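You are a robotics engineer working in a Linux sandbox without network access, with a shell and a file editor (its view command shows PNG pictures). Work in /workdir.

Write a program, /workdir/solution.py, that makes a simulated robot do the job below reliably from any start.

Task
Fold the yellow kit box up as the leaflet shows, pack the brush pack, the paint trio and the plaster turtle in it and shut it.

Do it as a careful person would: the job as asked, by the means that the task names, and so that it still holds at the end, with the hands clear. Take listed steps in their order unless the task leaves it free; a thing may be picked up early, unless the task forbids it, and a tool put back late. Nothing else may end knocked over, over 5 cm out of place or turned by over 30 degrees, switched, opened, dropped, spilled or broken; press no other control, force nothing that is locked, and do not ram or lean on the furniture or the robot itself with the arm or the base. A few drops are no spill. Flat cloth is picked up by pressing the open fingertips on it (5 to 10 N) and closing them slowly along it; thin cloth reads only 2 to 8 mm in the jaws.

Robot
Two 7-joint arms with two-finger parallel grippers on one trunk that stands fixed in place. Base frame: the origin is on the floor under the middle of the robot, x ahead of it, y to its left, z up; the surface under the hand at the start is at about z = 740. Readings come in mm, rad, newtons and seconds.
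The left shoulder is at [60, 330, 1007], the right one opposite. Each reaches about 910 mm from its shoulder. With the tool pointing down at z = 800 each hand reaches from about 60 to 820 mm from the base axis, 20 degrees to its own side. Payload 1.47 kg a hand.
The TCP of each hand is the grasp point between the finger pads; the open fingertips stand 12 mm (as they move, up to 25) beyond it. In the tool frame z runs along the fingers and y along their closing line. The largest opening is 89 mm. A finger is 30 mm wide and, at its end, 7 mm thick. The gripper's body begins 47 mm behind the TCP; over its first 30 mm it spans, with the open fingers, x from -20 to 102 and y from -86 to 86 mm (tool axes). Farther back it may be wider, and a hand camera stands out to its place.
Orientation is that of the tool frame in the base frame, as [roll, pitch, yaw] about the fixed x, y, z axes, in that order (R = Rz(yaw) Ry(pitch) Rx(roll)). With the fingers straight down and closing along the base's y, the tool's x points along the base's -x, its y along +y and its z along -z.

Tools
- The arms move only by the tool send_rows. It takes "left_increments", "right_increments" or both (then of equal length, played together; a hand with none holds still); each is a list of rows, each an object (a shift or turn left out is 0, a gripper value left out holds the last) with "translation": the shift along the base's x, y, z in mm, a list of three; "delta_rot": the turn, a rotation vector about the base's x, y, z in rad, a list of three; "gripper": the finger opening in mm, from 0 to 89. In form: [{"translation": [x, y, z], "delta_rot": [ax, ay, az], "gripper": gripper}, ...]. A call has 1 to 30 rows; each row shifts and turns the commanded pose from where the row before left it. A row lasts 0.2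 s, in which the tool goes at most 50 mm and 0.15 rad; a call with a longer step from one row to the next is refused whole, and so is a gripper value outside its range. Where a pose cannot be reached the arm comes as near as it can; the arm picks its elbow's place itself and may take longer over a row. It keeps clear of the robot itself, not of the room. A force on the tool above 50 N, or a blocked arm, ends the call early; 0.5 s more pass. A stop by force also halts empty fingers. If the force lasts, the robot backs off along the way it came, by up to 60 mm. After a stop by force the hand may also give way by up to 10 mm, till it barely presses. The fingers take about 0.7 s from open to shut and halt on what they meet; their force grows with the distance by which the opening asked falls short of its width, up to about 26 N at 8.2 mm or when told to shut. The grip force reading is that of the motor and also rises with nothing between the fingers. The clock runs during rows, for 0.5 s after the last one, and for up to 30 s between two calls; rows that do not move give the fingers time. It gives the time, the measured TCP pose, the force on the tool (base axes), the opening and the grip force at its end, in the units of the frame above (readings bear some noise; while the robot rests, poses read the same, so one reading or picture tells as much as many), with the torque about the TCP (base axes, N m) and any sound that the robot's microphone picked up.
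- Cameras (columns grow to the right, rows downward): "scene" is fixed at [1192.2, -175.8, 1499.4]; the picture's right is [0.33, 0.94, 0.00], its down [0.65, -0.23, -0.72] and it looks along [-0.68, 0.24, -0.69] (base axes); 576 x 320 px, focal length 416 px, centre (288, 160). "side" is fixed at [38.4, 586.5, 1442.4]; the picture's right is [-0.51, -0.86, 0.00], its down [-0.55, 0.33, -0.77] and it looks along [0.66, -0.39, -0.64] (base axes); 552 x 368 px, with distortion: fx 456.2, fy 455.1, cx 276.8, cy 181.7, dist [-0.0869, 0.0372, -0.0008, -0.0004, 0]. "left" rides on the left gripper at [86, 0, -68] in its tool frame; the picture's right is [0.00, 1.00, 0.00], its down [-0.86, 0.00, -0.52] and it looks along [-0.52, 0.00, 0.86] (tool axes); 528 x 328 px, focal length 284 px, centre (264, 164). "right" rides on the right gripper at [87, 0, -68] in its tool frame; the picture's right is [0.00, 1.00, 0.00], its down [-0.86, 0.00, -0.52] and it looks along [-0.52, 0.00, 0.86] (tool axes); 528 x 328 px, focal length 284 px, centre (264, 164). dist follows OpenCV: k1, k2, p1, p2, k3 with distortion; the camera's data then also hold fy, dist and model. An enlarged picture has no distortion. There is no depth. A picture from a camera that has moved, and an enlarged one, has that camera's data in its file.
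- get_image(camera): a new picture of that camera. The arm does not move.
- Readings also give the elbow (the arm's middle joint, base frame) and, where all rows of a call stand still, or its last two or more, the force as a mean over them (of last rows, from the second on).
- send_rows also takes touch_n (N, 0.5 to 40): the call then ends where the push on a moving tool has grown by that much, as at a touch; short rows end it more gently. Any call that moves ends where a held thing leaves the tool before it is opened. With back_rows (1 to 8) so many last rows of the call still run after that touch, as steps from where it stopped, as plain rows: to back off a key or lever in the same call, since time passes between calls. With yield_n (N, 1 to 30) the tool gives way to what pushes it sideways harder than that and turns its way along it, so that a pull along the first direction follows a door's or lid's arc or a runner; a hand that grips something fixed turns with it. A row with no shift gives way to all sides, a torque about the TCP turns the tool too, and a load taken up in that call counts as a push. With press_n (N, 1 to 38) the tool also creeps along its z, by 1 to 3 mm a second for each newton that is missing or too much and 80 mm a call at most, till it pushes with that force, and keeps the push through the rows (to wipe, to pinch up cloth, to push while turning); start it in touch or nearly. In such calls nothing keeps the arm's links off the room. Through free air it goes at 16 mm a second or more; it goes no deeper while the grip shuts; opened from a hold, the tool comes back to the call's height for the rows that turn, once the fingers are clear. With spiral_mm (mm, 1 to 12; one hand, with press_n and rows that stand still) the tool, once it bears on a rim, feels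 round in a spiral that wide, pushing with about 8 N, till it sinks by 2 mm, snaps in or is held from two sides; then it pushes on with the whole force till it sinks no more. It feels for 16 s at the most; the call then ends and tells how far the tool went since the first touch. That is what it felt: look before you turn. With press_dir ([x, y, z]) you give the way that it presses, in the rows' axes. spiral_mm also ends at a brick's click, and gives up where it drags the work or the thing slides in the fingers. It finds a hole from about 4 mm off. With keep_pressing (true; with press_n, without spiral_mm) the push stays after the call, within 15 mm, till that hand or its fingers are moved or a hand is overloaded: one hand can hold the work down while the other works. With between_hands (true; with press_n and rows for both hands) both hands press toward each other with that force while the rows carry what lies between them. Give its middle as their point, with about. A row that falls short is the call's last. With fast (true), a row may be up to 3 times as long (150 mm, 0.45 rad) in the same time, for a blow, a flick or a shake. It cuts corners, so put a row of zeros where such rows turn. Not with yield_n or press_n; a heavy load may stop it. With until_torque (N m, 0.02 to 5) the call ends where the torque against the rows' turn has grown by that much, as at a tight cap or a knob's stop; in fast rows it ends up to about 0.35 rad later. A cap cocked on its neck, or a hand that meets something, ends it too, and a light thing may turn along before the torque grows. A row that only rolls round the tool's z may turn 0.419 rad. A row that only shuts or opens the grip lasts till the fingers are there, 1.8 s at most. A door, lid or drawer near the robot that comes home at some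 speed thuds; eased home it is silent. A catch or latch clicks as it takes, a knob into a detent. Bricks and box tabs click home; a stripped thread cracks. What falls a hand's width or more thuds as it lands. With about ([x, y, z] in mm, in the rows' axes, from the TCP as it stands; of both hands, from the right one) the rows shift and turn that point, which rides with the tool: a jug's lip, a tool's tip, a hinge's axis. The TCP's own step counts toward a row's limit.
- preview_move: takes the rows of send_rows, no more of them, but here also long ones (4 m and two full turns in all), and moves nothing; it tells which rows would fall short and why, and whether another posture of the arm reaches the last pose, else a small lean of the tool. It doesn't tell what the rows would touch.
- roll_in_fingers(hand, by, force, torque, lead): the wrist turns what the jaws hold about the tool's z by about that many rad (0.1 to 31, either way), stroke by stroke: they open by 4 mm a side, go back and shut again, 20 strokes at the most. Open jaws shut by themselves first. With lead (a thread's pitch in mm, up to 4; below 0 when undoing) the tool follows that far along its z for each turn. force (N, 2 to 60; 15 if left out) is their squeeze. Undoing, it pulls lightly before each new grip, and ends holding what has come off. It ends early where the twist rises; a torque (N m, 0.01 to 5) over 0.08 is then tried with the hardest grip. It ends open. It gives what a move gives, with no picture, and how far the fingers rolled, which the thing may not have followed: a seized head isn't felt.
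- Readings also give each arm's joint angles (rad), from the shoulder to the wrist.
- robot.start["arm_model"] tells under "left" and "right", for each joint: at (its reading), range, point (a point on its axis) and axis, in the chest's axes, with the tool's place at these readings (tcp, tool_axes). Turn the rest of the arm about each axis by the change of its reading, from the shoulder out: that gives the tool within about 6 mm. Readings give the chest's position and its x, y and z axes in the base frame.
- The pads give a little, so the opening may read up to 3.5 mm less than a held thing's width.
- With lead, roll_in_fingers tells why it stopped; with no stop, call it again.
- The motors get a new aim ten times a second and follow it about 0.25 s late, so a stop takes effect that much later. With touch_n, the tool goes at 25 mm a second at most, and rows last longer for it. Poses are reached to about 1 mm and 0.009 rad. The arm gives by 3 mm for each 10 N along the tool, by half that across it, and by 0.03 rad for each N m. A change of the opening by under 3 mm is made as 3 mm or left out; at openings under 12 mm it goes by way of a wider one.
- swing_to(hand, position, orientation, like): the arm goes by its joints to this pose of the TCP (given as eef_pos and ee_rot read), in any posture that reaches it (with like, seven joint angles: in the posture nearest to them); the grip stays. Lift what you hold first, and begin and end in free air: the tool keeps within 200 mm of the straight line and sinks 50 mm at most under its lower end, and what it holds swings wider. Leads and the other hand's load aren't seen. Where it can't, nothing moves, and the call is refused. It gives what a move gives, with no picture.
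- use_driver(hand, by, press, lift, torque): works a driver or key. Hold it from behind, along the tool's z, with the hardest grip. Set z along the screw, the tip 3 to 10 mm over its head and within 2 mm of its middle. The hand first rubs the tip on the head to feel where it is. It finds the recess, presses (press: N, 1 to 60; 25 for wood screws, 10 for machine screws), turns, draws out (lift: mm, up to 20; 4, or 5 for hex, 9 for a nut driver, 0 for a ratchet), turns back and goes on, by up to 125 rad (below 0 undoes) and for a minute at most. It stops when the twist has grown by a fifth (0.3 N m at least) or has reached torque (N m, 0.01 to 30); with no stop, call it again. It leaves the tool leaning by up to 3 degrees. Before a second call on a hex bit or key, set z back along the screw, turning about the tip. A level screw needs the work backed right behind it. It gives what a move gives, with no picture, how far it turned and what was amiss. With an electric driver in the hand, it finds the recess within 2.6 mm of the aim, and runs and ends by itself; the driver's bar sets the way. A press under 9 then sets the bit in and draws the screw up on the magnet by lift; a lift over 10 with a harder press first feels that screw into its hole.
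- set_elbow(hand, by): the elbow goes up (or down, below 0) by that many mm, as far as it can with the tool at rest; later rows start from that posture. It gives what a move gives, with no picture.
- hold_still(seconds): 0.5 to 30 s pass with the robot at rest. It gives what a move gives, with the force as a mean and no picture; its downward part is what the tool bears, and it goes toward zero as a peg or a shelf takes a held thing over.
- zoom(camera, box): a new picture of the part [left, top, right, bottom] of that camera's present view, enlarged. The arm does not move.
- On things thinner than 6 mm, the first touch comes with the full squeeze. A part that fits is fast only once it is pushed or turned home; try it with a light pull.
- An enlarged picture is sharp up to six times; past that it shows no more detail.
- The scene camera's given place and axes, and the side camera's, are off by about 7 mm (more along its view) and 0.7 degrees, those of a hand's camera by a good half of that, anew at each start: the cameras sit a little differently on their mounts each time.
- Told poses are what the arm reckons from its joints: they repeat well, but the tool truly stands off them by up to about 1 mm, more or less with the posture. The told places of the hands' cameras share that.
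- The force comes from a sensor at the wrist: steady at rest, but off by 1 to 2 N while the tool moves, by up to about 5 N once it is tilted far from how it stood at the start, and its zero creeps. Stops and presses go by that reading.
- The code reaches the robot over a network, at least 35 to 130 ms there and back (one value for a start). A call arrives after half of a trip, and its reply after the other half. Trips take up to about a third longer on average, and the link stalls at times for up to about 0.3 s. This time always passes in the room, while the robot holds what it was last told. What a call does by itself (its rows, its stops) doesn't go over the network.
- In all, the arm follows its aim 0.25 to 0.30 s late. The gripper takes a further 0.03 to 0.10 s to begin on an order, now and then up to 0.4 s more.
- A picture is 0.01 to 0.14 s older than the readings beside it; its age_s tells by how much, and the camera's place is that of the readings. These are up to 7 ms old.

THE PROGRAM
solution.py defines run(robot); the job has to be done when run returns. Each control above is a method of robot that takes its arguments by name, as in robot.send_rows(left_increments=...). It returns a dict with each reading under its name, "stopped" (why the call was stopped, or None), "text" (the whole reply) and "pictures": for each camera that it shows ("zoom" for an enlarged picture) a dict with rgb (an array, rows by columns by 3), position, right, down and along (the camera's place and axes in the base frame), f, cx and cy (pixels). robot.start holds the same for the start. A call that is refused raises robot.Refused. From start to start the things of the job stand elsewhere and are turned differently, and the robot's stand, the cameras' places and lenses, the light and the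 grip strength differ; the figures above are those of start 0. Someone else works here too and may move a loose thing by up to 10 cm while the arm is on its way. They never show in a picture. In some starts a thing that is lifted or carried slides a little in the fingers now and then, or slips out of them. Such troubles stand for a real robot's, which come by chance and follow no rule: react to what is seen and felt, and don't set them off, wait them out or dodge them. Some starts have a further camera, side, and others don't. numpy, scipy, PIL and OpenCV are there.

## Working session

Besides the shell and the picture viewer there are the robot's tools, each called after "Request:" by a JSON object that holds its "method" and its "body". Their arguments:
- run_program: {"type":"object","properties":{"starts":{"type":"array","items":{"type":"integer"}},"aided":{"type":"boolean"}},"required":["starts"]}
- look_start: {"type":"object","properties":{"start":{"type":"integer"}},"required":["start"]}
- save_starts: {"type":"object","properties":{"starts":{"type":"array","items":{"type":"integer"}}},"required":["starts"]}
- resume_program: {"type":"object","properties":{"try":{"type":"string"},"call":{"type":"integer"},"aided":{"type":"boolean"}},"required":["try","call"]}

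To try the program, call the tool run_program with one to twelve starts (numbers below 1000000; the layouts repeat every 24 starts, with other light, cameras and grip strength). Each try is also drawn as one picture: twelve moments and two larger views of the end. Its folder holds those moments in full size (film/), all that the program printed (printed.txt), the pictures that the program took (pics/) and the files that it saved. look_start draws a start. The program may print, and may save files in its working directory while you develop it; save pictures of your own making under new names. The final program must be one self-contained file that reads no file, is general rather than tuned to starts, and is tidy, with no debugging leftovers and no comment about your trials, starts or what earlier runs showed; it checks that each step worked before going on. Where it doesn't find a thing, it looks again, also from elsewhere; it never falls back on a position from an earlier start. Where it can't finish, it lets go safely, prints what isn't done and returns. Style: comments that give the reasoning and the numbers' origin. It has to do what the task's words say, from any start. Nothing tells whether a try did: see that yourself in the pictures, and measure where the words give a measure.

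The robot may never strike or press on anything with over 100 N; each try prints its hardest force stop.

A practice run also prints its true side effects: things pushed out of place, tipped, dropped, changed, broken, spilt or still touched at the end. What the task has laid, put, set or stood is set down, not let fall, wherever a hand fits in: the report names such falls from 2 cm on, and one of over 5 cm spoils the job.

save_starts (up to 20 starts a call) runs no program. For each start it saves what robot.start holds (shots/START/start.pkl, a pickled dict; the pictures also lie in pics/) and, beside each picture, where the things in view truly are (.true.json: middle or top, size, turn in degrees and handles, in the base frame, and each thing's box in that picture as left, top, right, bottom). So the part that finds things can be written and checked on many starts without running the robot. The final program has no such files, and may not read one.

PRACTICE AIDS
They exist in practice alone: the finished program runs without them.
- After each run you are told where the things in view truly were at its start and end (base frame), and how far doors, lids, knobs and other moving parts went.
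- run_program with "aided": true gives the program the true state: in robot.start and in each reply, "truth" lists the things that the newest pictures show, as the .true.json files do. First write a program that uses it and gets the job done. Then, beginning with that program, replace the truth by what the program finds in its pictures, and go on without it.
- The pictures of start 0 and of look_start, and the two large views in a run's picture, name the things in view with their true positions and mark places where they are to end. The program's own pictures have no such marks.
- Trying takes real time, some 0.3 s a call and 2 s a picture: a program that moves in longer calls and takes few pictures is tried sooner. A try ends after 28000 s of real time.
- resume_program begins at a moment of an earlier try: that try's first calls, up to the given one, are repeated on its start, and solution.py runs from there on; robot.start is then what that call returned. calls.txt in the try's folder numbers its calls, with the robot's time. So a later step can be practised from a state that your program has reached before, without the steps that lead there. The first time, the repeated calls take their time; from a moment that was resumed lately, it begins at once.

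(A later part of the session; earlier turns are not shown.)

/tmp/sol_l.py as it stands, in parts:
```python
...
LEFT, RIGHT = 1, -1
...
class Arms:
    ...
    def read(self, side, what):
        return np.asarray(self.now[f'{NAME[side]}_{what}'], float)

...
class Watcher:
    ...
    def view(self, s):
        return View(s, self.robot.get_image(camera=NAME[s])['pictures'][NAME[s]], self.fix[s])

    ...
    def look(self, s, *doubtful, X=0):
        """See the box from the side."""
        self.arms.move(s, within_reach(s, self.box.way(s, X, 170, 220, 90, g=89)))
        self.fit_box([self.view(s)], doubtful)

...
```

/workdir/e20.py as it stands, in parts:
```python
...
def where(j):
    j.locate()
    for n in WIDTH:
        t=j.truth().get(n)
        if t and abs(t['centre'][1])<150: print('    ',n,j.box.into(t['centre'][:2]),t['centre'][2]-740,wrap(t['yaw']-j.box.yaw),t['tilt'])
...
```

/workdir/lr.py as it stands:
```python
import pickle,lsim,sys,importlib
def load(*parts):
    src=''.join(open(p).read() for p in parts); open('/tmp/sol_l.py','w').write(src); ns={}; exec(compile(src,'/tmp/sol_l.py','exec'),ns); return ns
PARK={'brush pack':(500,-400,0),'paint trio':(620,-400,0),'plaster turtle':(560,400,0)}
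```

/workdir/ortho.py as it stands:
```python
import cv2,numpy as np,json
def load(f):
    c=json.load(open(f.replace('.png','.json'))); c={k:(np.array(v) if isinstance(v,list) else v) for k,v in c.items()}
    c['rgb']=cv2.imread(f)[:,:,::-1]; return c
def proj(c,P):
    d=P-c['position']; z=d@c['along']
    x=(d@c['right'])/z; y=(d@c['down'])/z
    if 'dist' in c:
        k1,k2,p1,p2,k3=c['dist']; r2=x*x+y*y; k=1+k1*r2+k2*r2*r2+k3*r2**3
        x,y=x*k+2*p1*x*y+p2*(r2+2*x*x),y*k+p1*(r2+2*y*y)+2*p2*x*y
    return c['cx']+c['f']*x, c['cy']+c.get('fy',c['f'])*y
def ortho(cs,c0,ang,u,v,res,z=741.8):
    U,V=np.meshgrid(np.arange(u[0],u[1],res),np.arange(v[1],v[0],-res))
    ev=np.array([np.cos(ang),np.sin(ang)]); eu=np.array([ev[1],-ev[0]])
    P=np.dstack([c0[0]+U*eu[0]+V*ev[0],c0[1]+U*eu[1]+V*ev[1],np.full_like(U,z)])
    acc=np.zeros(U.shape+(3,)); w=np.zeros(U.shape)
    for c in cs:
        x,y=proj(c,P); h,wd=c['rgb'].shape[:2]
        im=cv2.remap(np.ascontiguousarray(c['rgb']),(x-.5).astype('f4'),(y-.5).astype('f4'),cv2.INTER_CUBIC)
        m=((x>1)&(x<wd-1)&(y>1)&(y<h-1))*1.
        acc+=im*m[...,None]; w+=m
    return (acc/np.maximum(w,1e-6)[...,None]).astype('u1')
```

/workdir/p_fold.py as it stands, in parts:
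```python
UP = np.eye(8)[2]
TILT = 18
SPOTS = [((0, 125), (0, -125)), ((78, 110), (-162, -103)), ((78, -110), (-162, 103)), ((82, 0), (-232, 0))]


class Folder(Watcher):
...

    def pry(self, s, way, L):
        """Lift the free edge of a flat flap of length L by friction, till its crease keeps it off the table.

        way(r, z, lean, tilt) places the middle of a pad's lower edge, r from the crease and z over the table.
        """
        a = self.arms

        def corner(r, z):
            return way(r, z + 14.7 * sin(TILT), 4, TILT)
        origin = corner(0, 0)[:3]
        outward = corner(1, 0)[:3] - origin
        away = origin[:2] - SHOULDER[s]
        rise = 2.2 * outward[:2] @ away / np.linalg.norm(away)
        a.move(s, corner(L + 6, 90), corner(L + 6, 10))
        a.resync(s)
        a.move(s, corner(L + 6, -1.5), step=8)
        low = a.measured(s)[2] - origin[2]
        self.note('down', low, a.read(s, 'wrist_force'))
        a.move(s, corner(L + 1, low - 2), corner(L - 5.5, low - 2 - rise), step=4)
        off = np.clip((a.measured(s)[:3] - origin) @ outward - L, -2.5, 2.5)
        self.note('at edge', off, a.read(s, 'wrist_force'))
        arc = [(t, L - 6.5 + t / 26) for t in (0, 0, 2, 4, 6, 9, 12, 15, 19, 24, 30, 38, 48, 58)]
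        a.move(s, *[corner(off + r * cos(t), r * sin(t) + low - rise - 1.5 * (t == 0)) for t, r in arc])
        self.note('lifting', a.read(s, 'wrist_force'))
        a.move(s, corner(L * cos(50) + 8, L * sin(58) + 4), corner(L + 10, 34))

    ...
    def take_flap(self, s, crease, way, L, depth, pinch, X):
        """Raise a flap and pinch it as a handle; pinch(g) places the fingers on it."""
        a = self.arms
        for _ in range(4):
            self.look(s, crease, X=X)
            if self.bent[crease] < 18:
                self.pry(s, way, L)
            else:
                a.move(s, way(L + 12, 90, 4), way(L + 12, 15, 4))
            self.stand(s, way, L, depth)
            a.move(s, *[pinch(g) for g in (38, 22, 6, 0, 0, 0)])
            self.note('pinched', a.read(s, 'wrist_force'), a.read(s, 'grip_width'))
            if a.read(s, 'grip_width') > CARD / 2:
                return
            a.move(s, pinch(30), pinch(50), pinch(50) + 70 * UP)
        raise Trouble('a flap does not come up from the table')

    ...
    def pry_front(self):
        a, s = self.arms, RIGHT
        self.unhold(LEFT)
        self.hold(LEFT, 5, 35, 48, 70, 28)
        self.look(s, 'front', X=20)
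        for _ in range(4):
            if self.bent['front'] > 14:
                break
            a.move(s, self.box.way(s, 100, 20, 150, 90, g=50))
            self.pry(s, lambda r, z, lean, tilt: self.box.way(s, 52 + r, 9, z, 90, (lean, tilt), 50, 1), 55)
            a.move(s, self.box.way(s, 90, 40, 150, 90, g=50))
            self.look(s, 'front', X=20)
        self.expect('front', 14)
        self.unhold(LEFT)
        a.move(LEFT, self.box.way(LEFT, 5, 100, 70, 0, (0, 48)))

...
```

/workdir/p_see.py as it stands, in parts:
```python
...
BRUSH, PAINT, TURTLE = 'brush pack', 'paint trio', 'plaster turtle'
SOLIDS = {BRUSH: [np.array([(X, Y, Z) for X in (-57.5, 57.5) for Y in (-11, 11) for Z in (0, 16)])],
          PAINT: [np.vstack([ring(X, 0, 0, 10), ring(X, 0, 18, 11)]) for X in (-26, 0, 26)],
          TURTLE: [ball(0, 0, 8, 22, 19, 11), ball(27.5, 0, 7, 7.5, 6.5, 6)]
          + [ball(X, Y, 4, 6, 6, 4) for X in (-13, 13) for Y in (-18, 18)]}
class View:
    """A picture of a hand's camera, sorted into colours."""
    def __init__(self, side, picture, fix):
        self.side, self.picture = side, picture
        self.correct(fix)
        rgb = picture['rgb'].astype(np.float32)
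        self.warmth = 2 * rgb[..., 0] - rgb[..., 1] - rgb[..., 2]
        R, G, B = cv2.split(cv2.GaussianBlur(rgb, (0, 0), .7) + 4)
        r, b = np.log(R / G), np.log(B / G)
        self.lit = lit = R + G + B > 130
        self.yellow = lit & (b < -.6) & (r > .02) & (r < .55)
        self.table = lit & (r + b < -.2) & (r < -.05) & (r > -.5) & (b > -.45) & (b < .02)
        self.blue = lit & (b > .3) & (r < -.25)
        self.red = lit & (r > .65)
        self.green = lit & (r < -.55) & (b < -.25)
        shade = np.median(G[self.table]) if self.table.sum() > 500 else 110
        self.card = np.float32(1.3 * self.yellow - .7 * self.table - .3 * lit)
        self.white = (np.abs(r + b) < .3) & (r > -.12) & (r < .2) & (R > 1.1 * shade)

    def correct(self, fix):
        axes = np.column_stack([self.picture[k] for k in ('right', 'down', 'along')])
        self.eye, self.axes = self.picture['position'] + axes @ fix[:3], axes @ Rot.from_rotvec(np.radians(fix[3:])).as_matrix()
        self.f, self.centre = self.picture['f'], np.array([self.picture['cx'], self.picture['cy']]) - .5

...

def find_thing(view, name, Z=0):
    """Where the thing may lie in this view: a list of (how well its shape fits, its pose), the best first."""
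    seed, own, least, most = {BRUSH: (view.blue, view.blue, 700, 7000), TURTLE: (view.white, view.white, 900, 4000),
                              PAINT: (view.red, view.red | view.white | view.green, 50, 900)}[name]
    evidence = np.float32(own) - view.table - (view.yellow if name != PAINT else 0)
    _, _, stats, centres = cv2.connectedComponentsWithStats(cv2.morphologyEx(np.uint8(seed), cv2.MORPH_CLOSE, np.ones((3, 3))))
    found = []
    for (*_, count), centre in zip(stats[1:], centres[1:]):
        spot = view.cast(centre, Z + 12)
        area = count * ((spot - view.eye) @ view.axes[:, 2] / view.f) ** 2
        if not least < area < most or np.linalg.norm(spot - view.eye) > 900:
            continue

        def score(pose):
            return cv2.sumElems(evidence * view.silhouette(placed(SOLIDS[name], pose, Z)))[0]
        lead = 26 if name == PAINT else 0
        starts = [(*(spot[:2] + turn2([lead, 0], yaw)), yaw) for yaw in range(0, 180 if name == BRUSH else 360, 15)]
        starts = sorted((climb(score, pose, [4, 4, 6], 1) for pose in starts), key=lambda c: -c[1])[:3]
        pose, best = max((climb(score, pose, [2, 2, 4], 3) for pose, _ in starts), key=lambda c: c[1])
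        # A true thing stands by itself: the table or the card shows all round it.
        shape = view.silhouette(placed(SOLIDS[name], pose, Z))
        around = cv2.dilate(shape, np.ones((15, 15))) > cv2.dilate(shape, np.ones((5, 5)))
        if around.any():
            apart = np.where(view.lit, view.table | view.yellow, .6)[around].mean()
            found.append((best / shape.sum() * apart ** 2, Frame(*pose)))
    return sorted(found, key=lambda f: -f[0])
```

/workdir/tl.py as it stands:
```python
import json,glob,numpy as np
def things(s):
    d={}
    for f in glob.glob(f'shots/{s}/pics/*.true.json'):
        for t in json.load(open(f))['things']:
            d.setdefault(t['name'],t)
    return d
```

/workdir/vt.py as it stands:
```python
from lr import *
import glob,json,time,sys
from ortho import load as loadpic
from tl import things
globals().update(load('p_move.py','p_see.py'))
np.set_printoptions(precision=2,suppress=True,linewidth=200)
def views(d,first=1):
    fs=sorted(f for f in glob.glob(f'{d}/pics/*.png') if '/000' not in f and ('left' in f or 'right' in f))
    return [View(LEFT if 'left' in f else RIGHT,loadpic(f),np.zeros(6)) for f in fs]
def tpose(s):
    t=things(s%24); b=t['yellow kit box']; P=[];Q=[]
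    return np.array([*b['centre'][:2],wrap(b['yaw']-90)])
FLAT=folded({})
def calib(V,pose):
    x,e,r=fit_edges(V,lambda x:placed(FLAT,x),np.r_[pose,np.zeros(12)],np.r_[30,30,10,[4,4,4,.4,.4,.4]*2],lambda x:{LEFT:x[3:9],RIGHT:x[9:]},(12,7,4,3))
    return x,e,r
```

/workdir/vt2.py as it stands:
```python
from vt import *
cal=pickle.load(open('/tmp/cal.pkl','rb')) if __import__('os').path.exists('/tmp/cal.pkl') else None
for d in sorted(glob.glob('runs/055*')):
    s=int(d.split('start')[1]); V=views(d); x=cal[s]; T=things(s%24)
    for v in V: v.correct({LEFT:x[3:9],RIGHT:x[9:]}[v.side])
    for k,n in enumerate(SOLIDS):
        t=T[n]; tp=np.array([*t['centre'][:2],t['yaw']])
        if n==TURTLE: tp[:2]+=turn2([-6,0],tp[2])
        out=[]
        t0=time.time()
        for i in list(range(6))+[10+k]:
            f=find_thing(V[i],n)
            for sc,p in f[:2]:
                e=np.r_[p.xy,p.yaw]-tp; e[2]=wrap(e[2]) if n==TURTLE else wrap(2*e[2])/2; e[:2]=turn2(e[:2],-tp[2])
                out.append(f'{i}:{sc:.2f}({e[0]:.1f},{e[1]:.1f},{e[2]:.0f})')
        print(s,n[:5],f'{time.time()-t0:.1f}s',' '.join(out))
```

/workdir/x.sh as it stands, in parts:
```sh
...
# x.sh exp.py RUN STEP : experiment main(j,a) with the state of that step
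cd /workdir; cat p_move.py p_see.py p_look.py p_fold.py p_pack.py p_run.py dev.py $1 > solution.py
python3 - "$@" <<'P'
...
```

```bash
cd /workdir; python3 - <<'P'
s=open('p_fold.py').read()
s=s.replace("def pry(self, s, way, L):","def pry(self, s, way, L, preload):")
s=s.replace("""        rise = 2.2 * outward[:2] @ away / np.linalg.norm(away)""","""        rise = preload / 3 * outward[:2] @ away / np.linalg.norm(away)""")
s=s.replace("corner(L + 1, low - 2), corner(L - 5.5, low - 2 - rise), step=4)","corner(L + 1, low - 2.5), corner(L + 1 - preload, low - 2.5 - rise), step=4)")
s=s.replace("arc = [(t, L - 6.5 + t / 26)","arc = [(t, L - preload + t / 26)")
s=s.replace("low - rise - 1.5 * (t == 0))","low - rise - 2 * (t == 0))")
s=s.replace("""        for _ in range(4):
            self.look(s, crease, X=X)""","""        for preload in PRELOADS:
            self.look(s, crease, X=X)""")
s=s.replace("self.pry(s, way, L)\n","self.pry(s, way, L, preload)\n")
s=s.replace("""        for _ in range(4):
            if self.bent['front'] > 14:""","""        for preload in PRELOADS:
            if self.bent['front'] > 14:""")
s=s.replace("(lean, tilt), 50, 1), 55)","(lean, tilt), 50, 1), 55, preload)")
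s=s.replace("TILT = 18\n","TILT = 18\nPRELOADS = (4.3, 5.2, 3.6, 6.3, 4.3, 5.2, 3.6, 4.7)\n")
open('p_fold.py','w').write(s)
P
ls runs/056_start58/pics | tail; ls runs/054*/pics | tail -6; cat vv.py; grep -n "packed\|spot" runs/056_start58/notes.txt | tail -20
```

```text
403_right.json
403_right.png
405_left.json
405_left.png
406_right.json
406_right.png
408_left.json
408_left.png
409_right.json
409_right.png
255_left.json
255_left.png
257_left.json
257_left.png
import cv2,numpy as np,glob,sys
fs=[glob.glob(f'runs/{sys.argv[1]}*/pics/{int(n):03d}_*.png')[0] for n in sys.argv[2].split(',')]
ims=[cv2.imread(f) for f in fs]; c=min(3,len(ims)); ims+=[ims[0]*0]*(-len(ims)%c); cv2.imwrite('v/a.png',np.vstack([np.hstack(ims[i:i+c]) for i in range(0,len(ims),c)]))
9:26 t41 spot paint trio 0.66[ 675.  -369.6]272 true [675.0, -371.0, 749.0] 92.0 0 |  box=506,-190,0,-164,0
10:28 t42 spot paint trio 0.65[ 675.3 -369.4]272 true [675.0, -371.0, 749.0] 92.0 0 |  box=506,-190,0,-164,0
15:35 t52 spot paint trio 0.67[ 601.4 -423.7]349 true [603.0, -425.0, 749.0] 169.0 0 |  box=506,-190,0,-164,0
16:37 t54 spot paint trio 0.66[ 601.7 -423.7]349 true [603.0, -425.0, 749.0] 169.0 0 |  box=506,-190,0,-164,0
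17:39 t55 spot paint trio 0.64[ 601.9 -423.7]349 true [603.0, -425.0, 749.0] 169.0 0 |  box=506,-190,0,-164,0
22:48 t67 spot paint trio 0.66[ 594.1 -435.4]0 true [596.0, -437.0, 749.0] 180.0 0 |  box=506,-190,0,-164,0
23:50 t70 spot plaster turtle 0.82[636.1 143.6]177 true [628.0, 143.0, 749.0] 177.0 0 |  box=506,-190,0,-164,0
24:52 t73 spot plaster turtle 0.74[637.  143.6]177 true [628.0, 143.0, 749.0] 177.0 0 |  box=506,-190,0,-164,0
29:61 t86 spot plaster turtle 0.81[558.3 327.6]180 true [550.0, 327.0, 749.0] -180.0 0 |  box=506,-190,0,-164,0
168:306 t517 spot brush pack 0.76[ 835.2 -328.8]-36 true [835.0, -331.0, 748.0] -36.0 0 | tuck=4 box=496,5,0,1,0
169:308 t518 spot brush pack 0.73[ 833.7 -328.5]144 true [835.0, -331.0, 748.0] -36.0 0 | tuck=4 box=496,5,0,1,0
174:318 t533 spot brush pack 0.74[ 630.7 -339.1]-37 true [631.0, -340.0, 748.0] -37.0 0 | front=89 box=496,5,0,1,0
175:320 t535 spot brush pack 0.71[ 629.7 -337.8]143 true [631.0, -340.0, 748.0] -37.0 0 | front=89 box=496,5,0,1,0
181:329 t553 spot brush pack  true [524.0, 23.0, 750.0] -89.0 0 | front=89 back=89 tuck=4 box=501,5,0,1,0
182:329 t553 packed brush pack [ 121.4 -346.6] 141.7 true [524.0, 23.0, 750.0] -89.0 0 | front=89 back=89 tuck=4 box=501,5,0,1,0
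183:332 t557 spot brush pack  true [524.0, 23.0, 750.0] -89.0 0 | front=89 box=501,5,0,1,0
184:334 t559 spot brush pack  true [524.0, 23.0, 750.0] -89.0 0 |  box=501,5,0,1,0
185:345 t569 spot brush pack  true [524.0, 23.0, 750.0] -89.0 0 | tuck=4 box=501,5,0,1,0
186:354 t577 spot brush pack  true [524.0, 23.0, 750.0] -89.0 0 | tuck=4 box=501,5,0,1,0
187:363 t586 spot brush pack  true [524.0, 23.0, 750.0] -89.0 0 | tuck=4 box=501,5,0,1,0
```

```bash
cd /workdir; ls runs/056_start58/pics/*.png | tail -18 | xargs -n1 basename | tr '\n' ' '; ls runs/056_start70/pics/*.png | tail -18 | xargs -n1 basename | tr '\n' ' '; python3 - <<'P'
import cv2,numpy as np,glob
fs=['runs/056_start58/pics/374_right.png']+sorted(glob.glob('runs/056_start70/pics/*.png'))[-17:-14]+sorted(glob.glob('runs/054*/pics/*.png'))[-2:]
print(fs)
ims=[cv2.imread(f) for f in fs]; cv2.imwrite('v/a.png',np.vstack([np.hstack(ims[:3]),np.hstack(ims[3:])]))
P
```

```text
383_left.png 384_right.png 386_left.png 387_right.png 389_left.png 390_right.png 392_left.png 393_right.png 395_left.png 396_right.png 399_left.png 400_right.png 402_left.png 403_right.png 405_left.png 406_right.png 408_left.png 409_right.png 366_left.png 367_right.png 369_left.png 370_right.png 372_left.png 373_right.png 376_left.png 377_right.png 379_left.png 380_right.png 382_left.png 383_right.png 385_left.png 386_right.png 388_left.png 389_right.png 391_left.png 392_right.png ['runs/056_start58/pics/374_right.png', 'runs/056_start70/pics/367_right.png', 'runs/056_start70/pics/369_left.png', 'runs/056_start70/pics/370_right.png', 'runs/054_start17/pics/255_left.png', 'runs/054_start17/pics/257_left.png']
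```

View /workdir/v/a.png

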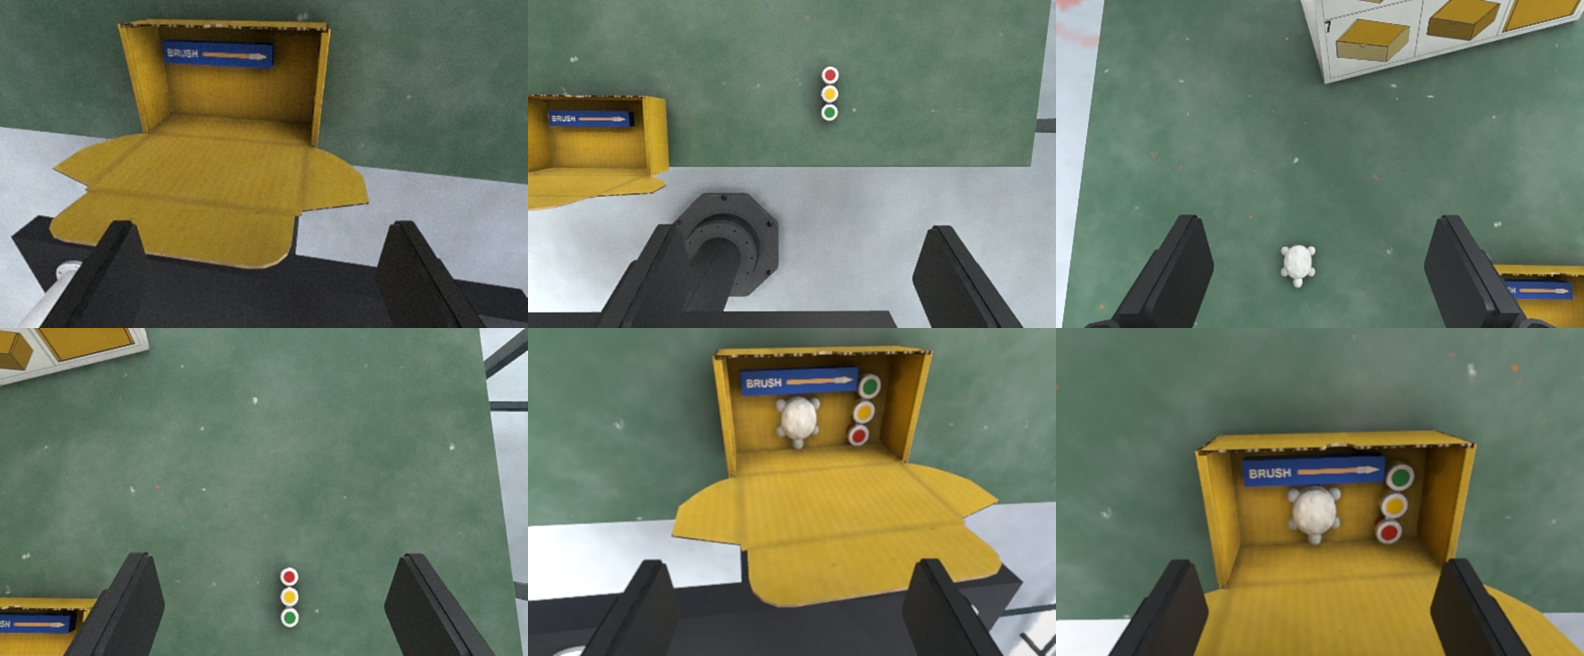

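```bash
cd /workdir; cat > vt4.py <<'P'
from vt import *
fs=['runs/056_start58/pics/374_right.png']+[f for f in sorted(glob.glob('runs/056_start70/pics/*.png')) if int(f.split('/')[-1][:3]) in range(352,359)][:2]+sorted(glob.glob('runs/054*/pics/*.png'))[-2:]
out=[]
for f in fs:
    v=View(LEFT,loadpic(f),np.zeros(6)); im=v.picture['rgb'].copy()
    lab=np.zeros_like(im); lab[v.yellow]=(200,160,0); lab[v.table]=(60,110,80); lab[v.blue]=(0,0,255); lab[v.red]=(255,0,0); lab[v.green]=(0,255,0); lab[v.white]=255
    out.append(lab[:,:,::-1])
    print(f,[(n[:5],[(round(q,2),p.xy.round(1),round(p.yaw)) for q,p in find_thing(v,n,2)[:2]]) for n in SOLIDS])
out+=[out[0]*0]*(6-len(out)); cv2.imwrite('v/a.png',np.vstack([np.hstack(out[:3]),np.hstack(out[3:])]))
im=cv2.imread(fs[0])[:,:,::-1]; print(im[46,220],im[62,215],im[75,200],im[35,200],im[100,140],im[260,110],im[300,300])
im=cv2.imread(fs[-2])[:,:,::-1]; print(im[90,270],im[75,257],im[115,271],im[105,283],im[58,341],im[108,331])
P
python3 - <<'P'
s=open('/workdir/p_see.py').read()
old=s[s.index("        self.lit = lit = R + G + B > 130"):s.index("    def correct(self")]
new='''        self.lit = lit = R + G + B > 130
        dim = R + G + B > 65
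        self.yellow = dim & (b < -.6) & (r > .02) & (r < .55)
        self.table = lit & (r + b < -.2) & (r < -.05) & (r > -.5) & (b > -.45) & (b < .02)
        self.blue = (B > 40) & (b > .35) & (r < -.25)
        self.red = (R > 50) & (r > .65)
        self.green = dim & (r < -.55) & (b < -.25)
        shade = np.median(G[self.table]) if self.table.sum() > 500 else 110
        self.card = np.float32(1.3 * self.yellow - .7 * self.table - .3 * (lit | self.yellow))
        self.white = (np.abs(r + b) < .3) & (r > -.12) & (r < .2) & (R > 1.1 * shade)

'''
open('/workdir/p_see.py','w').write(s.replace(old,new))
P
python3 vt4.py
```

```text
runs/056_start58/pics/374_right.png [('brush', [(np.float64(0.37), array([526. ,  26.2]), 91)]), ('paint', []), ('plast', [(np.float64(0.02), array([172.2,  42.3]), 177)])]
runs/056_start70/pics/357_right.png [('brush', [(np.float64(0.35), array([523.7,  11.7]), 89)]), ('paint', []), ('plast', [])]
runs/054_start17/pics/255_left.png [('brush', [(np.float64(0.2), array([520.4,  19.6]), 96)]), ('paint', [(np.float64(0.23), array([476.7,   8.2]), 62)]), ('plast', [(np.float64(0.59), array([481.,  17.]), 183)])]
runs/054_start17/pics/257_left.png [('brush', [(np.float64(0.16), array([518.8,  19.5]), 96)]), ('paint', [(np.float64(0.3), array([489.7, -52.4]), 358)]), ('plast', [(np.float64(0.56), array([478.1,  17.2]), 184), (np.float64(0.51), array([ 333.9, -306.8]), 207)])]
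[21 43 85] [ 28  52 112] [138 108  32] [49 38 10] [157 123  38] [25 25 22] [37 38 42]
[237 228 214] [124 120 113] [168 163 154] [127 115  98] [41 89 45] [138  35  25]
```

View /workdir/v/a.png

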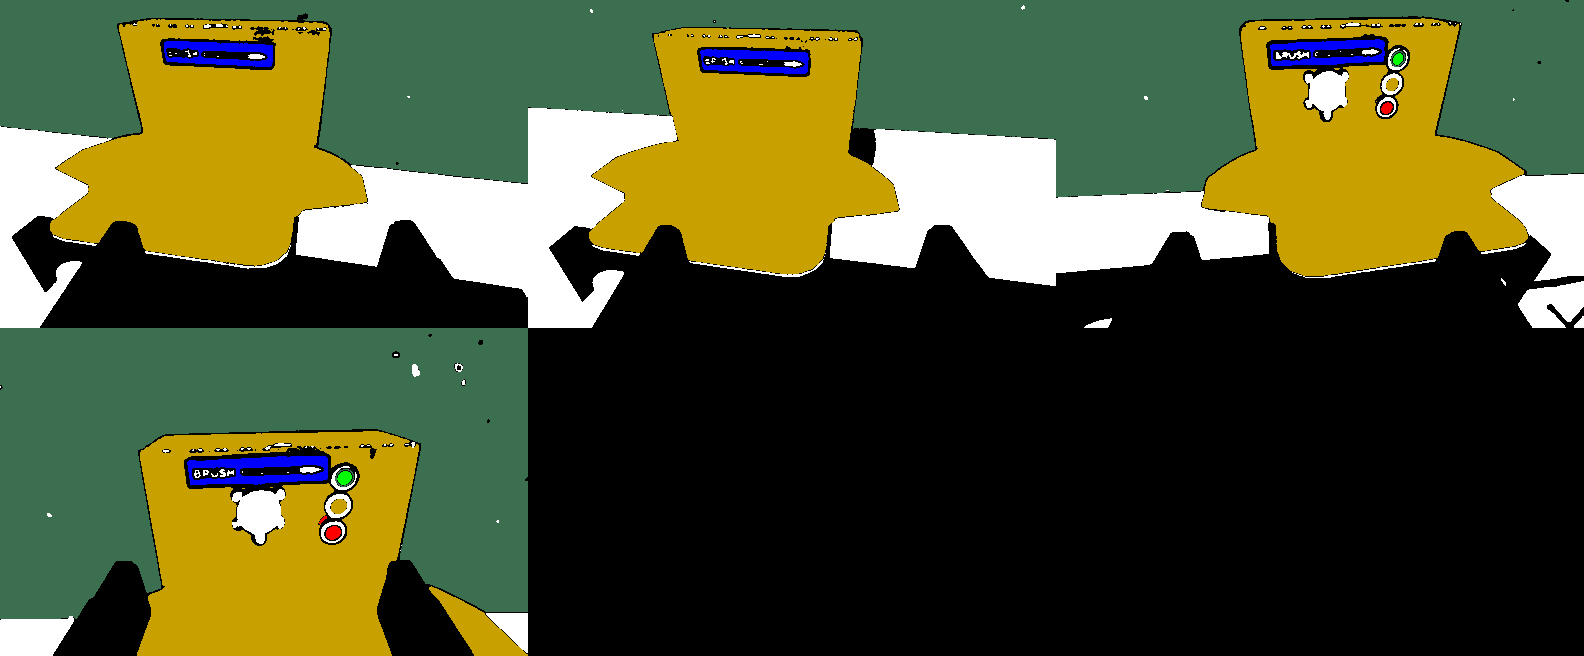

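```bash
cd /workdir; ls runs/056_start70; for s in 57 58 64 70; do echo "-- $s"; grep -n "carried\|gripped\| down \|STOP\|HEARD" runs/056_start$s/notes.txt | grep -v "down [0-9.-]* \[" | cut -c1-170; done | head -70
```

```text
calls.txt
film
film.png
notes.txt
pics
printed.txt
seen.pkl
solution.py
states.pkl
-- 57
10:28 t46 gripped 21.7 23.8 [-0.1  0.   0.1] |  box=532,-116,0,-177,0
11:29 t48 carried 21.7 [-0.1  0.1 -0.3] None |  box=532,-116,0,-177,0
12:30 t50 carried 21.7 [-0.1  0.4 -0.3] None |  box=532,-116,0,-177,0
13:31 t51 down 5.0  [ 0.   0.2 -0.2] 21.7 |  box=532,-116,0,-177,0
17:41 t63 gripped 47.5 23.6 [0.4 0.2 0.1] |  box=532,-116,0,-177,0
18:42 t64 carried 47.5 [ 0.2 -0.3 -0.3] None |  box=532,-116,0,-177,0
19:43 t66 carried 47.5 [-0.5  0.4 -0.9] None |  box=532,-116,0,-177,0
20:44 t68 down 2.0  [ 0.2  0.1 -0.5] 47.5 |  box=532,-116,0,-177,0
24:54 t89 gripped 21.7 22.7 [0.1 0.6 0. ] |  box=532,-116,0,-177,0
25:55 t90 carried 21.7 [ 0.   0.3 -0.2] None |  box=532,-116,0,-177,0
26:56 t92 carried 21.7 [-0.1  0.5 -0.1] None |  box=532,-116,0,-177,0
27:57 t94 down 5.6  [-0.3  0.3  0.1] 21.7 |  box=532,-116,0,-177,0
-- 58
11:30 t46 gripped 21.9 20.1 [-0.4  0.1  0.2] |  box=506,-190,0,-164,0
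12:31 t47 carried 21.9 [-0.5 -0.1 -0.3] None |  box=506,-190,0,-164,0
13:   STOP 32 stopped in row 12 (right hand): the held thing left the tool; the commanded pose is now the measured one
14:32 t50 carried 12.4 [ 0.2  0.2 -0.2] stopped in row 12 (right hand): the held thing left the tool; the commanded pose is now the measured one |  box=506,-190,0,-164,0
18:41 t59 gripped 21.9 22.2 [ 0.2  0.3 -0.1] |  box=506,-190,0,-164,0
19:42 t60 carried 21.9 [ 0.3  0.2 -0.3] None |  box=506,-190,0,-164,0
20:43 t61 carried 21.9 [ 0.3  0.4 -0.2] None |  box=506,-190,0,-164,0
21:44 t63 down 7.1  [ 0.3  0.4 -0.2] 21.6 |  box=506,-190,0,-164,0
25:54 t76 gripped 47.6 21.6 [-0.5  0.1 -0.5] |  box=506,-190,0,-164,0
26:55 t77 carried 47.6 [ 0.   0.1 -0.6] None |  box=506,-190,0,-164,0
27:56 t80 carried 47.6 [-0.2  0.4 -0.3] None |  box=506,-190,0,-164,0
28:57 t81 down 2.8  [-0.5  0.2 -0.5] 47.6 |  box=506,-190,0,-164,0
126:   STOP 245 stopped in row 8 (left hand): the held thing left the tool; the commanded pose is now the measured one
128:   HEARD 247 click, click
162:   HEARD 292 click, click
170:310 t522 gripped 22.8 24.3 [ 0.6 -1.4 -0.2] | tuck=4 box=496,5,0,1,0
171:311 t523 carried 22.8 [ 0.7 -1.3 -0.4] None | tuck=4 box=496,5,0,1,0
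172:312 t525 carried 22.8 [ 0.9 -1.2 -0.7] None | front=89 box=496,5,0,1,0
173:313 t527 down 9.2  [ 0.9 -1.3  0. ] 22.8 | front=89 box=496,5,0,1,0
176:322 t539 gripped 21.6 22.1 [ 0.8 -0.8 -0.4] | front=89 box=496,5,0,1,0
177:323 t540 carried 21.6 [ 0.6 -0.6 -0.6] None | front=89 box=496,5,0,1,0
178:324 t544 carried 21.6 [ 0.6 -1.2 -0.6] None | front=89 back=89 box=496,5,0,1,0
179:325 t546 down 6.6 stopped in row 5 (right hand): [ 0.9 -1.2  0. ] 21.6 | front=89 back=89 box=497,5,0,1,0
-- 64
10:28 t49 gripped 21.6 23.6 [-0.1  0.  -0.1] |  box=406,-30,0,154,0
11:29 t50 carried 21.6 [-0.1  0.1 -0.7] None |  box=406,-30,0,154,0
12:30 t53 carried 21.6 [ 0.4 -0.1 -0.4] None |  box=406,-30,0,154,0
13:31 t55 down 6.0 stopped in row 6 (right hand): [0.1 0.2 0.2] 21.6 |  box=406,-30,0,154,0
17:41 t68 gripped 21.6 24.3 [-0.2  0.  -0.3] |  box=406,-30,0,154,0
18:42 t69 carried 21.6 [-0.1  0.  -0.4] None |  box=406,-30,0,154,0
19:43 t73 carried 21.6 [-0.1  0.2 -0.3] None |  box=406,-30,0,154,0
20:   STOP 44 stopped in row 6 (right hand): the held thing left the tool; the commanded pose is now the measured one
21:44 t75 down 15.5 stopped in row 6 (right hand): [-0.6  0.5  1. ] 12.0 |  box=406,-30,0,154,0
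-- 70
10:28 t45 gripped 21.6 23.4 [ 0.3 -0.1  0.5] |  box=626,-76,0,-161,0
11:29 t46 carried 21.6 [0.2 0.  0.2] None |  box=626,-76,0,-161,0
12:30 t48 carried 21.6 [-0.4  0.   0.3] None |  box=626,-76,0,-161,0
13:31 t50 down 6.5  [-0.1 -0.2  0.5] 21.6 |  box=626,-76,0,-161,0
17:41 t62 gripped 47.5 24.7 [-0.2  0.4 -0.5] |  box=626,-76,0,-161,0
18:42 t63 carried 47.5 [-0.3  0.1 -0.6] None |  box=626,-76,0,-161,0
19:43 t65 carried 47.5 [ 0.2  0.5 -0.3] None |  box=626,-76,0,-161,0
20:44 t67 down 2.2  [-0.2  0.1 -0.3] 47.5 |  box=626,-76,0,-161,0
119:   STOP 233 stopped in row 4 (left hand): the held thing left the tool; the commanded pose is now the measured one
132:   HEARD 246 click, click
162:   HEARD 287 click, click
170:305 t525 gripped 21.6 23.8 [-0.3  0.2  0.2] |  box=498,2,0,-1,0
171:306 t526 carried 21.6 [-0.1  0.2 -0.2] None |  box=498,2,0,-1,0
172:307 t531 carried 21.6 [-0.1  0.7  0. ] None | front=90 back=90 box=498,2,0,-1,0
173:308 t533 down 7.7 stopped in row 5 (right hand): [0.  0.5 0.9] 21.6 | front=90 back=90 box=498,2,0,-1,0
```

```bash
cd /workdir; python3 - <<'P'
s=open('/workdir/p_see.py').read()
old=s[s.index("def find_thing("):s.index("    _, _, stats, centres")]
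new='''def find_thing(view, name, Z=0):
    """Where the thing may lie in this view: a list of (how well its shape fits, its pose), the best first."""
    if name == BRUSH:
        outlines = cv2.findContours(np.uint8(view.blue), cv2.RETR_EXTERNAL, cv2.CHAIN_APPROX_SIMPLE)[0]
        seed = cv2.drawContours(np.uint8(view.blue), outlines, -1, 1, cv2.FILLED)
        evidence, least, most = np.float32(seed) - (view.table | view.yellow) * (seed == 0), 700, 7000
    elif name == PAINT:
        seed = view.red
        evidence, least, most = np.float32(2 * (view.red | view.green) + .5 * view.white) - view.table, 50, 900
    else:
        seed = view.white
        evidence, least, most = np.float32(seed) - (view.table | view.yellow), 900, 4000
'''
s=s.replace(old,new).replace("apart = np.where(view.lit, view.table | view.yellow, .6)[around].mean()","apart = np.maximum(view.table | view.yellow, .6 * (view.blue | ~view.lit))[around].mean()")
open('/workdir/p_see.py','w').write(s)
P
python3 vt4.py; ls /tmp/cal.pkl; python3 vt2.py
```

```text
runs/056_start58/pics/374_right.png [('brush', [(np.float64(0.8), array([525.9,  24.7]), 90)]), ('paint', []), ('plast', [(np.float64(0.02), array([172.2,  42.3]), 177)])]
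runs/056_start70/pics/357_right.png [('brush', [(np.float64(0.81), array([523.1,  12.5]), 89)]), ('paint', []), ('plast', [])]
runs/054_start17/pics/255_left.png [('brush', [(np.float64(0.54), array([519.8,  19.5]), 94)]), ('paint', [(np.float64(0.35), array([491.5, -52.9]), -2)]), ('plast', [(np.float64(0.62), array([481.,  17.]), 183)])]
runs/054_start17/pics/257_left.png [('brush', [(np.float64(0.34), array([518.7,  19.7]), 96)]), ('paint', [(np.float64(0.43), array([489.8, -52.6]), 358)]), ('plast', [(np.float64(0.58), array([478.1,  17.2]), 184), (np.float64(0.51), array([ 333.9, -306.8]), 207)])]
[21 43 85] [ 28  52 112] [138 108  32] [49 38 10] [157 123  38] [25 25 22] [37 38 42]
[237 228 214] [124 120 113] [168 163 154] [127 115  98] [41 89 45] [138  35  25]
/tmp/cal.pkl
24 brush 0.2s 1:0.95(0.5,-0.8,0) 3:0.99(0.8,-0.9,0) 5:0.95(-0.7,0.8,0) 10:0.96(-0.8,-0.1,0)
24 paint 0.4s 1:0.47(-1.4,-1.3,0) 3:0.22(-0.9,-2.8,1) 4:0.25(-0.4,1.5,-3) 5:0.43(-0.4,0.3,3) 11:0.67(-0.9,-1.0,0)
24 plast 0.4s 0:0.93(-1.9,1.3,1) 1:-0.06(-79.2,568.6,-166) 2:0.44(-4.0,1.2,-1) 12:0.93(-2.4,-0.9,0)
25 brush 0.2s 1:0.93(-3.3,-0.9,-1) 3:0.97(-2.1,0.2,1) 5:0.91(-2.8,-4.0,-5) 10:0.96(-1.8,0.0,0)
25 paint 0.3s 1:0.43(-1.1,-2.6,1) 3:0.50(-0.8,-2.2,0) 5:0.44(-0.4,-2.1,0) 11:0.54(1.2,-0.1,-1)
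25 plast 1.1s 0:0.94(0.3,1.1,0) 1:0.01(444.3,-303.4,-110) 2:0.98(0.4,2.4,0) 2:0.30(-4.7,527.8,21) 3:0.11(962.5,-369.3,-30) 3:0.01(444.2,-305.9,-107) 4:0.96(-0.3,0.4,0) 4:0.22(445.2,-318.8,31) 5:0.05(444.2,-304.3,-110) 12:0.94(0.4,1.6,0)
29 brush 0.1s 3:0.89(-4.2,1.3,-1) 10:0.97(-1.0,2.1,0)
29 paint 0.2s 1:0.50(2.0,-0.7,-1) 3:0.54(1.9,-0.9,-1) 11:0.66(1.5,-1.6,0)
29 plast 0.4s 2:0.84(-0.1,1.0,0) 4:0.81(-1.4,-1.2,1) 5:0.92(-2.4,-1.1,-2) 12:0.93(0.7,2.2,-1)
32 brush 0.1s 3:0.90(0.5,-0.1,0) 10:0.92(-0.1,0.1,0)
32 paint 0.2s 1:0.42(0.7,0.6,1) 3:0.51(1.4,-0.4,0) 11:0.60(0.8,0.6,0)
32 plast 0.7s 0:0.93(-0.1,0.1,1) 1:0.01(431.4,-438.4,-70) 2:0.97(0.6,0.7,0) 4:0.94(0.0,0.4,1) 5:0.93(0.9,-0.1,-3) 12:0.92(1.1,1.0,0) 12:0.08(-148.6,-197.9,-142)
33 brush 0.2s 1:0.65(0.6,3.3,-4) 3:0.95(1.6,-0.1,-1) 5:0.88(2.3,0.7,0) 10:0.93(1.2,1.0,0)
33 paint 0.3s 3:0.48(-1.2,1.0,0) 5:0.43(-1.8,0.1,2) 11:0.55(3.3,-0.4,0)
33 plast 0.8s 0:0.96(-2.1,-2.1,0) 2:0.97(-0.1,-0.4,1) 3:0.05(816.8,-511.0,142) 3:0.01(378.9,-254.5,-45) 4:0.97(-0.5,-2.3,-1) 4:0.18(401.9,-265.1,-99) 5:0.03(385.2,-250.0,-95) 12:0.89(-1.3,1.4,0)
34 brush 0.1s 3:0.92(1.2,0.2,0) 5:0.75(1.7,0.1,0) 10:0.96(1.1,-0.2,0)
34 paint 0.3s 1:0.35(-2.6,-2.5,4) 3:0.53(-2.5,-2.0,0) 5:0.70(-1.2,-1.3,-4) 11:0.63(-1.7,-0.6,0)
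34 plast 0.6s 0:0.91(-0.7,-0.3,1) 2:0.62(-1.4,-0.3,1) 3:-0.07(-74.0,502.0,78) 4:0.89(-1.2,-1.1,1) 5:0.98(-1.7,2.3,-1) 12:0.87(-2.5,-1.2,0)
38 brush 0.2s 1:0.78(-1.7,1.4,0) 3:0.95(-2.1,1.7,0) 5:0.92(-2.0,1.2,0) 10:0.94(-0.8,0.3,0)
38 paint 0.5s 1:0.52(1.5,1.6,0) 3:0.55(1.8,1.9,1) 4:0.36(3.7,-0.5,5) 5:0.54(1.6,0.8,0) 11:0.60(1.4,1.0,0)
38 plast 0.8s 1:-0.08(-406.7,-455.5,24) 2:0.94(1.6,0.1,-1) 2:0.36(327.9,210.7,-54) 3:0.11(-671.2,-739.3,-124) 3:-0.07(-399.9,-454.6,162) 5:0.13(-414.0,66.2,-21) 5:-0.08(-406.2,-454.7,24) 12:0.93(1.5,0.8,0)
40 brush 0.3s 1:0.81(-0.6,-0.4,0) 3:0.83(0.8,-1.5,1) 4:0.45(-2.1,-6.4,7) 5:0.82(-0.3,-0.1,0) 10:0.89(-0.7,0.8,0)
40 paint 0.2s 1:0.47(0.5,0.9,-1) 5:0.52(0.4,0.3,-1) 11:0.62(1.6,-0.3,0)
40 plast 1.1s 0:0.97(0.8,-0.9,0) 1:0.36(396.3,-180.1,135) 1:-0.04(298.9,-550.2,-45) 2:0.11(398.4,426.2,147) 3:0.00(718.6,-790.9,128) 4:0.98(1.4,-0.2,0) 5:-0.07(298.6,-548.9,-49) 12:0.89(2.2,-0.7,2) 12:0.15(-172.9,69.9,97)
42 brush 0.2s 1:0.73(-1.3,0.9,0) 3:0.90(-0.6,1.3,-1) 4:0.51(3.1,1.7,1) 5:0.87(-1.6,2.1,1) 10:0.95(-0.3,0.6,0)
42 paint 0.3s 1:0.53(1.6,-1.1,0) 3:0.57(1.6,-1.2,0) 5:0.52(1.9,-2.0,0) 11:0.62(1.8,-1.0,0)
42 plast 0.9s 0:0.96(-0.5,1.4,0) 2:0.98(-2.3,2.5,1) 3:0.42(140.4,667.6,-40) 3:0.00(607.6,909.3,126) 5:0.37(158.5,650.4,160) 12:0.82(-1.0,-0.2,1) 12:0.16(177.0,-12.6,-52)
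45 brush 0.2s 1:0.75(-0.9,-0.2,-1) 3:0.92(-0.1,-0.0,0) 5:0.87(-0.9,-1.0,0) 10:0.90(-2.4,-0.4,0)
45 paint 0.2s 1:0.51(-0.9,-1.3,1) 5:0.55(0.2,-0.9,1) 11:0.64(0.6,-0.8,0)
45 plast 1.1s 0:0.97(-1.2,-2.0,0) 1:-0.05(-363.9,-368.8,-60) 3:0.04(-387.3,-894.2,-86) 4:0.96(-0.5,-1.2,-1) 4:0.11(-416.4,-221.1,38) 5:0.94(-4.1,-5.0,1) 5:0.07(-88.8,77.9,132) 12:0.88(-0.4,-0.5,0) 12:0.06(-181.1,-0.8,46)
46 brush 0.1s 1:0.90(0.3,0.7,-1) 3:0.57(1.5,1.3,-1) 10:0.94(1.5,-0.5,-1)
46 paint 0.2s 1:0.56(0.8,0.8,0) 3:0.54(1.0,0.3,1) 5:0.58(1.2,0.9,-1) 11:0.63(1.1,-0.0,0)
46 plast 1.0s 0:0.89(-0.3,1.0,0) 2:0.91(-1.0,1.6,1) 3:0.31(612.1,681.9,-62) 3:0.10(281.5,945.0,63) 4:0.92(-0.5,0.7,0) 12:0.89(-1.4,0.4,0) 12:0.08(200.7,-0.6,-129)
47 brush 0.1s 3:0.96(0.4,-0.7,0) 10:0.96(-0.4,-0.7,0)
47 paint 0.2s 3:0.38(-0.8,-1.6,1) 5:0.34(-0.2,-1.0,1) 11:0.62(-2.8,-1.6,0)
47 plast 0.8s 0:0.95(-3.1,-1.8,-1) 2:0.97(-2.0,-2.6,-1) 3:0.58(-320.4,-1074.8,-11) 4:0.96(-2.2,-2.4,1) 5:-0.01(-182.7,-618.0,-141) 12:0.87(-1.4,-1.2,-1) 12:0.10(-180.6,91.3,-125)
```

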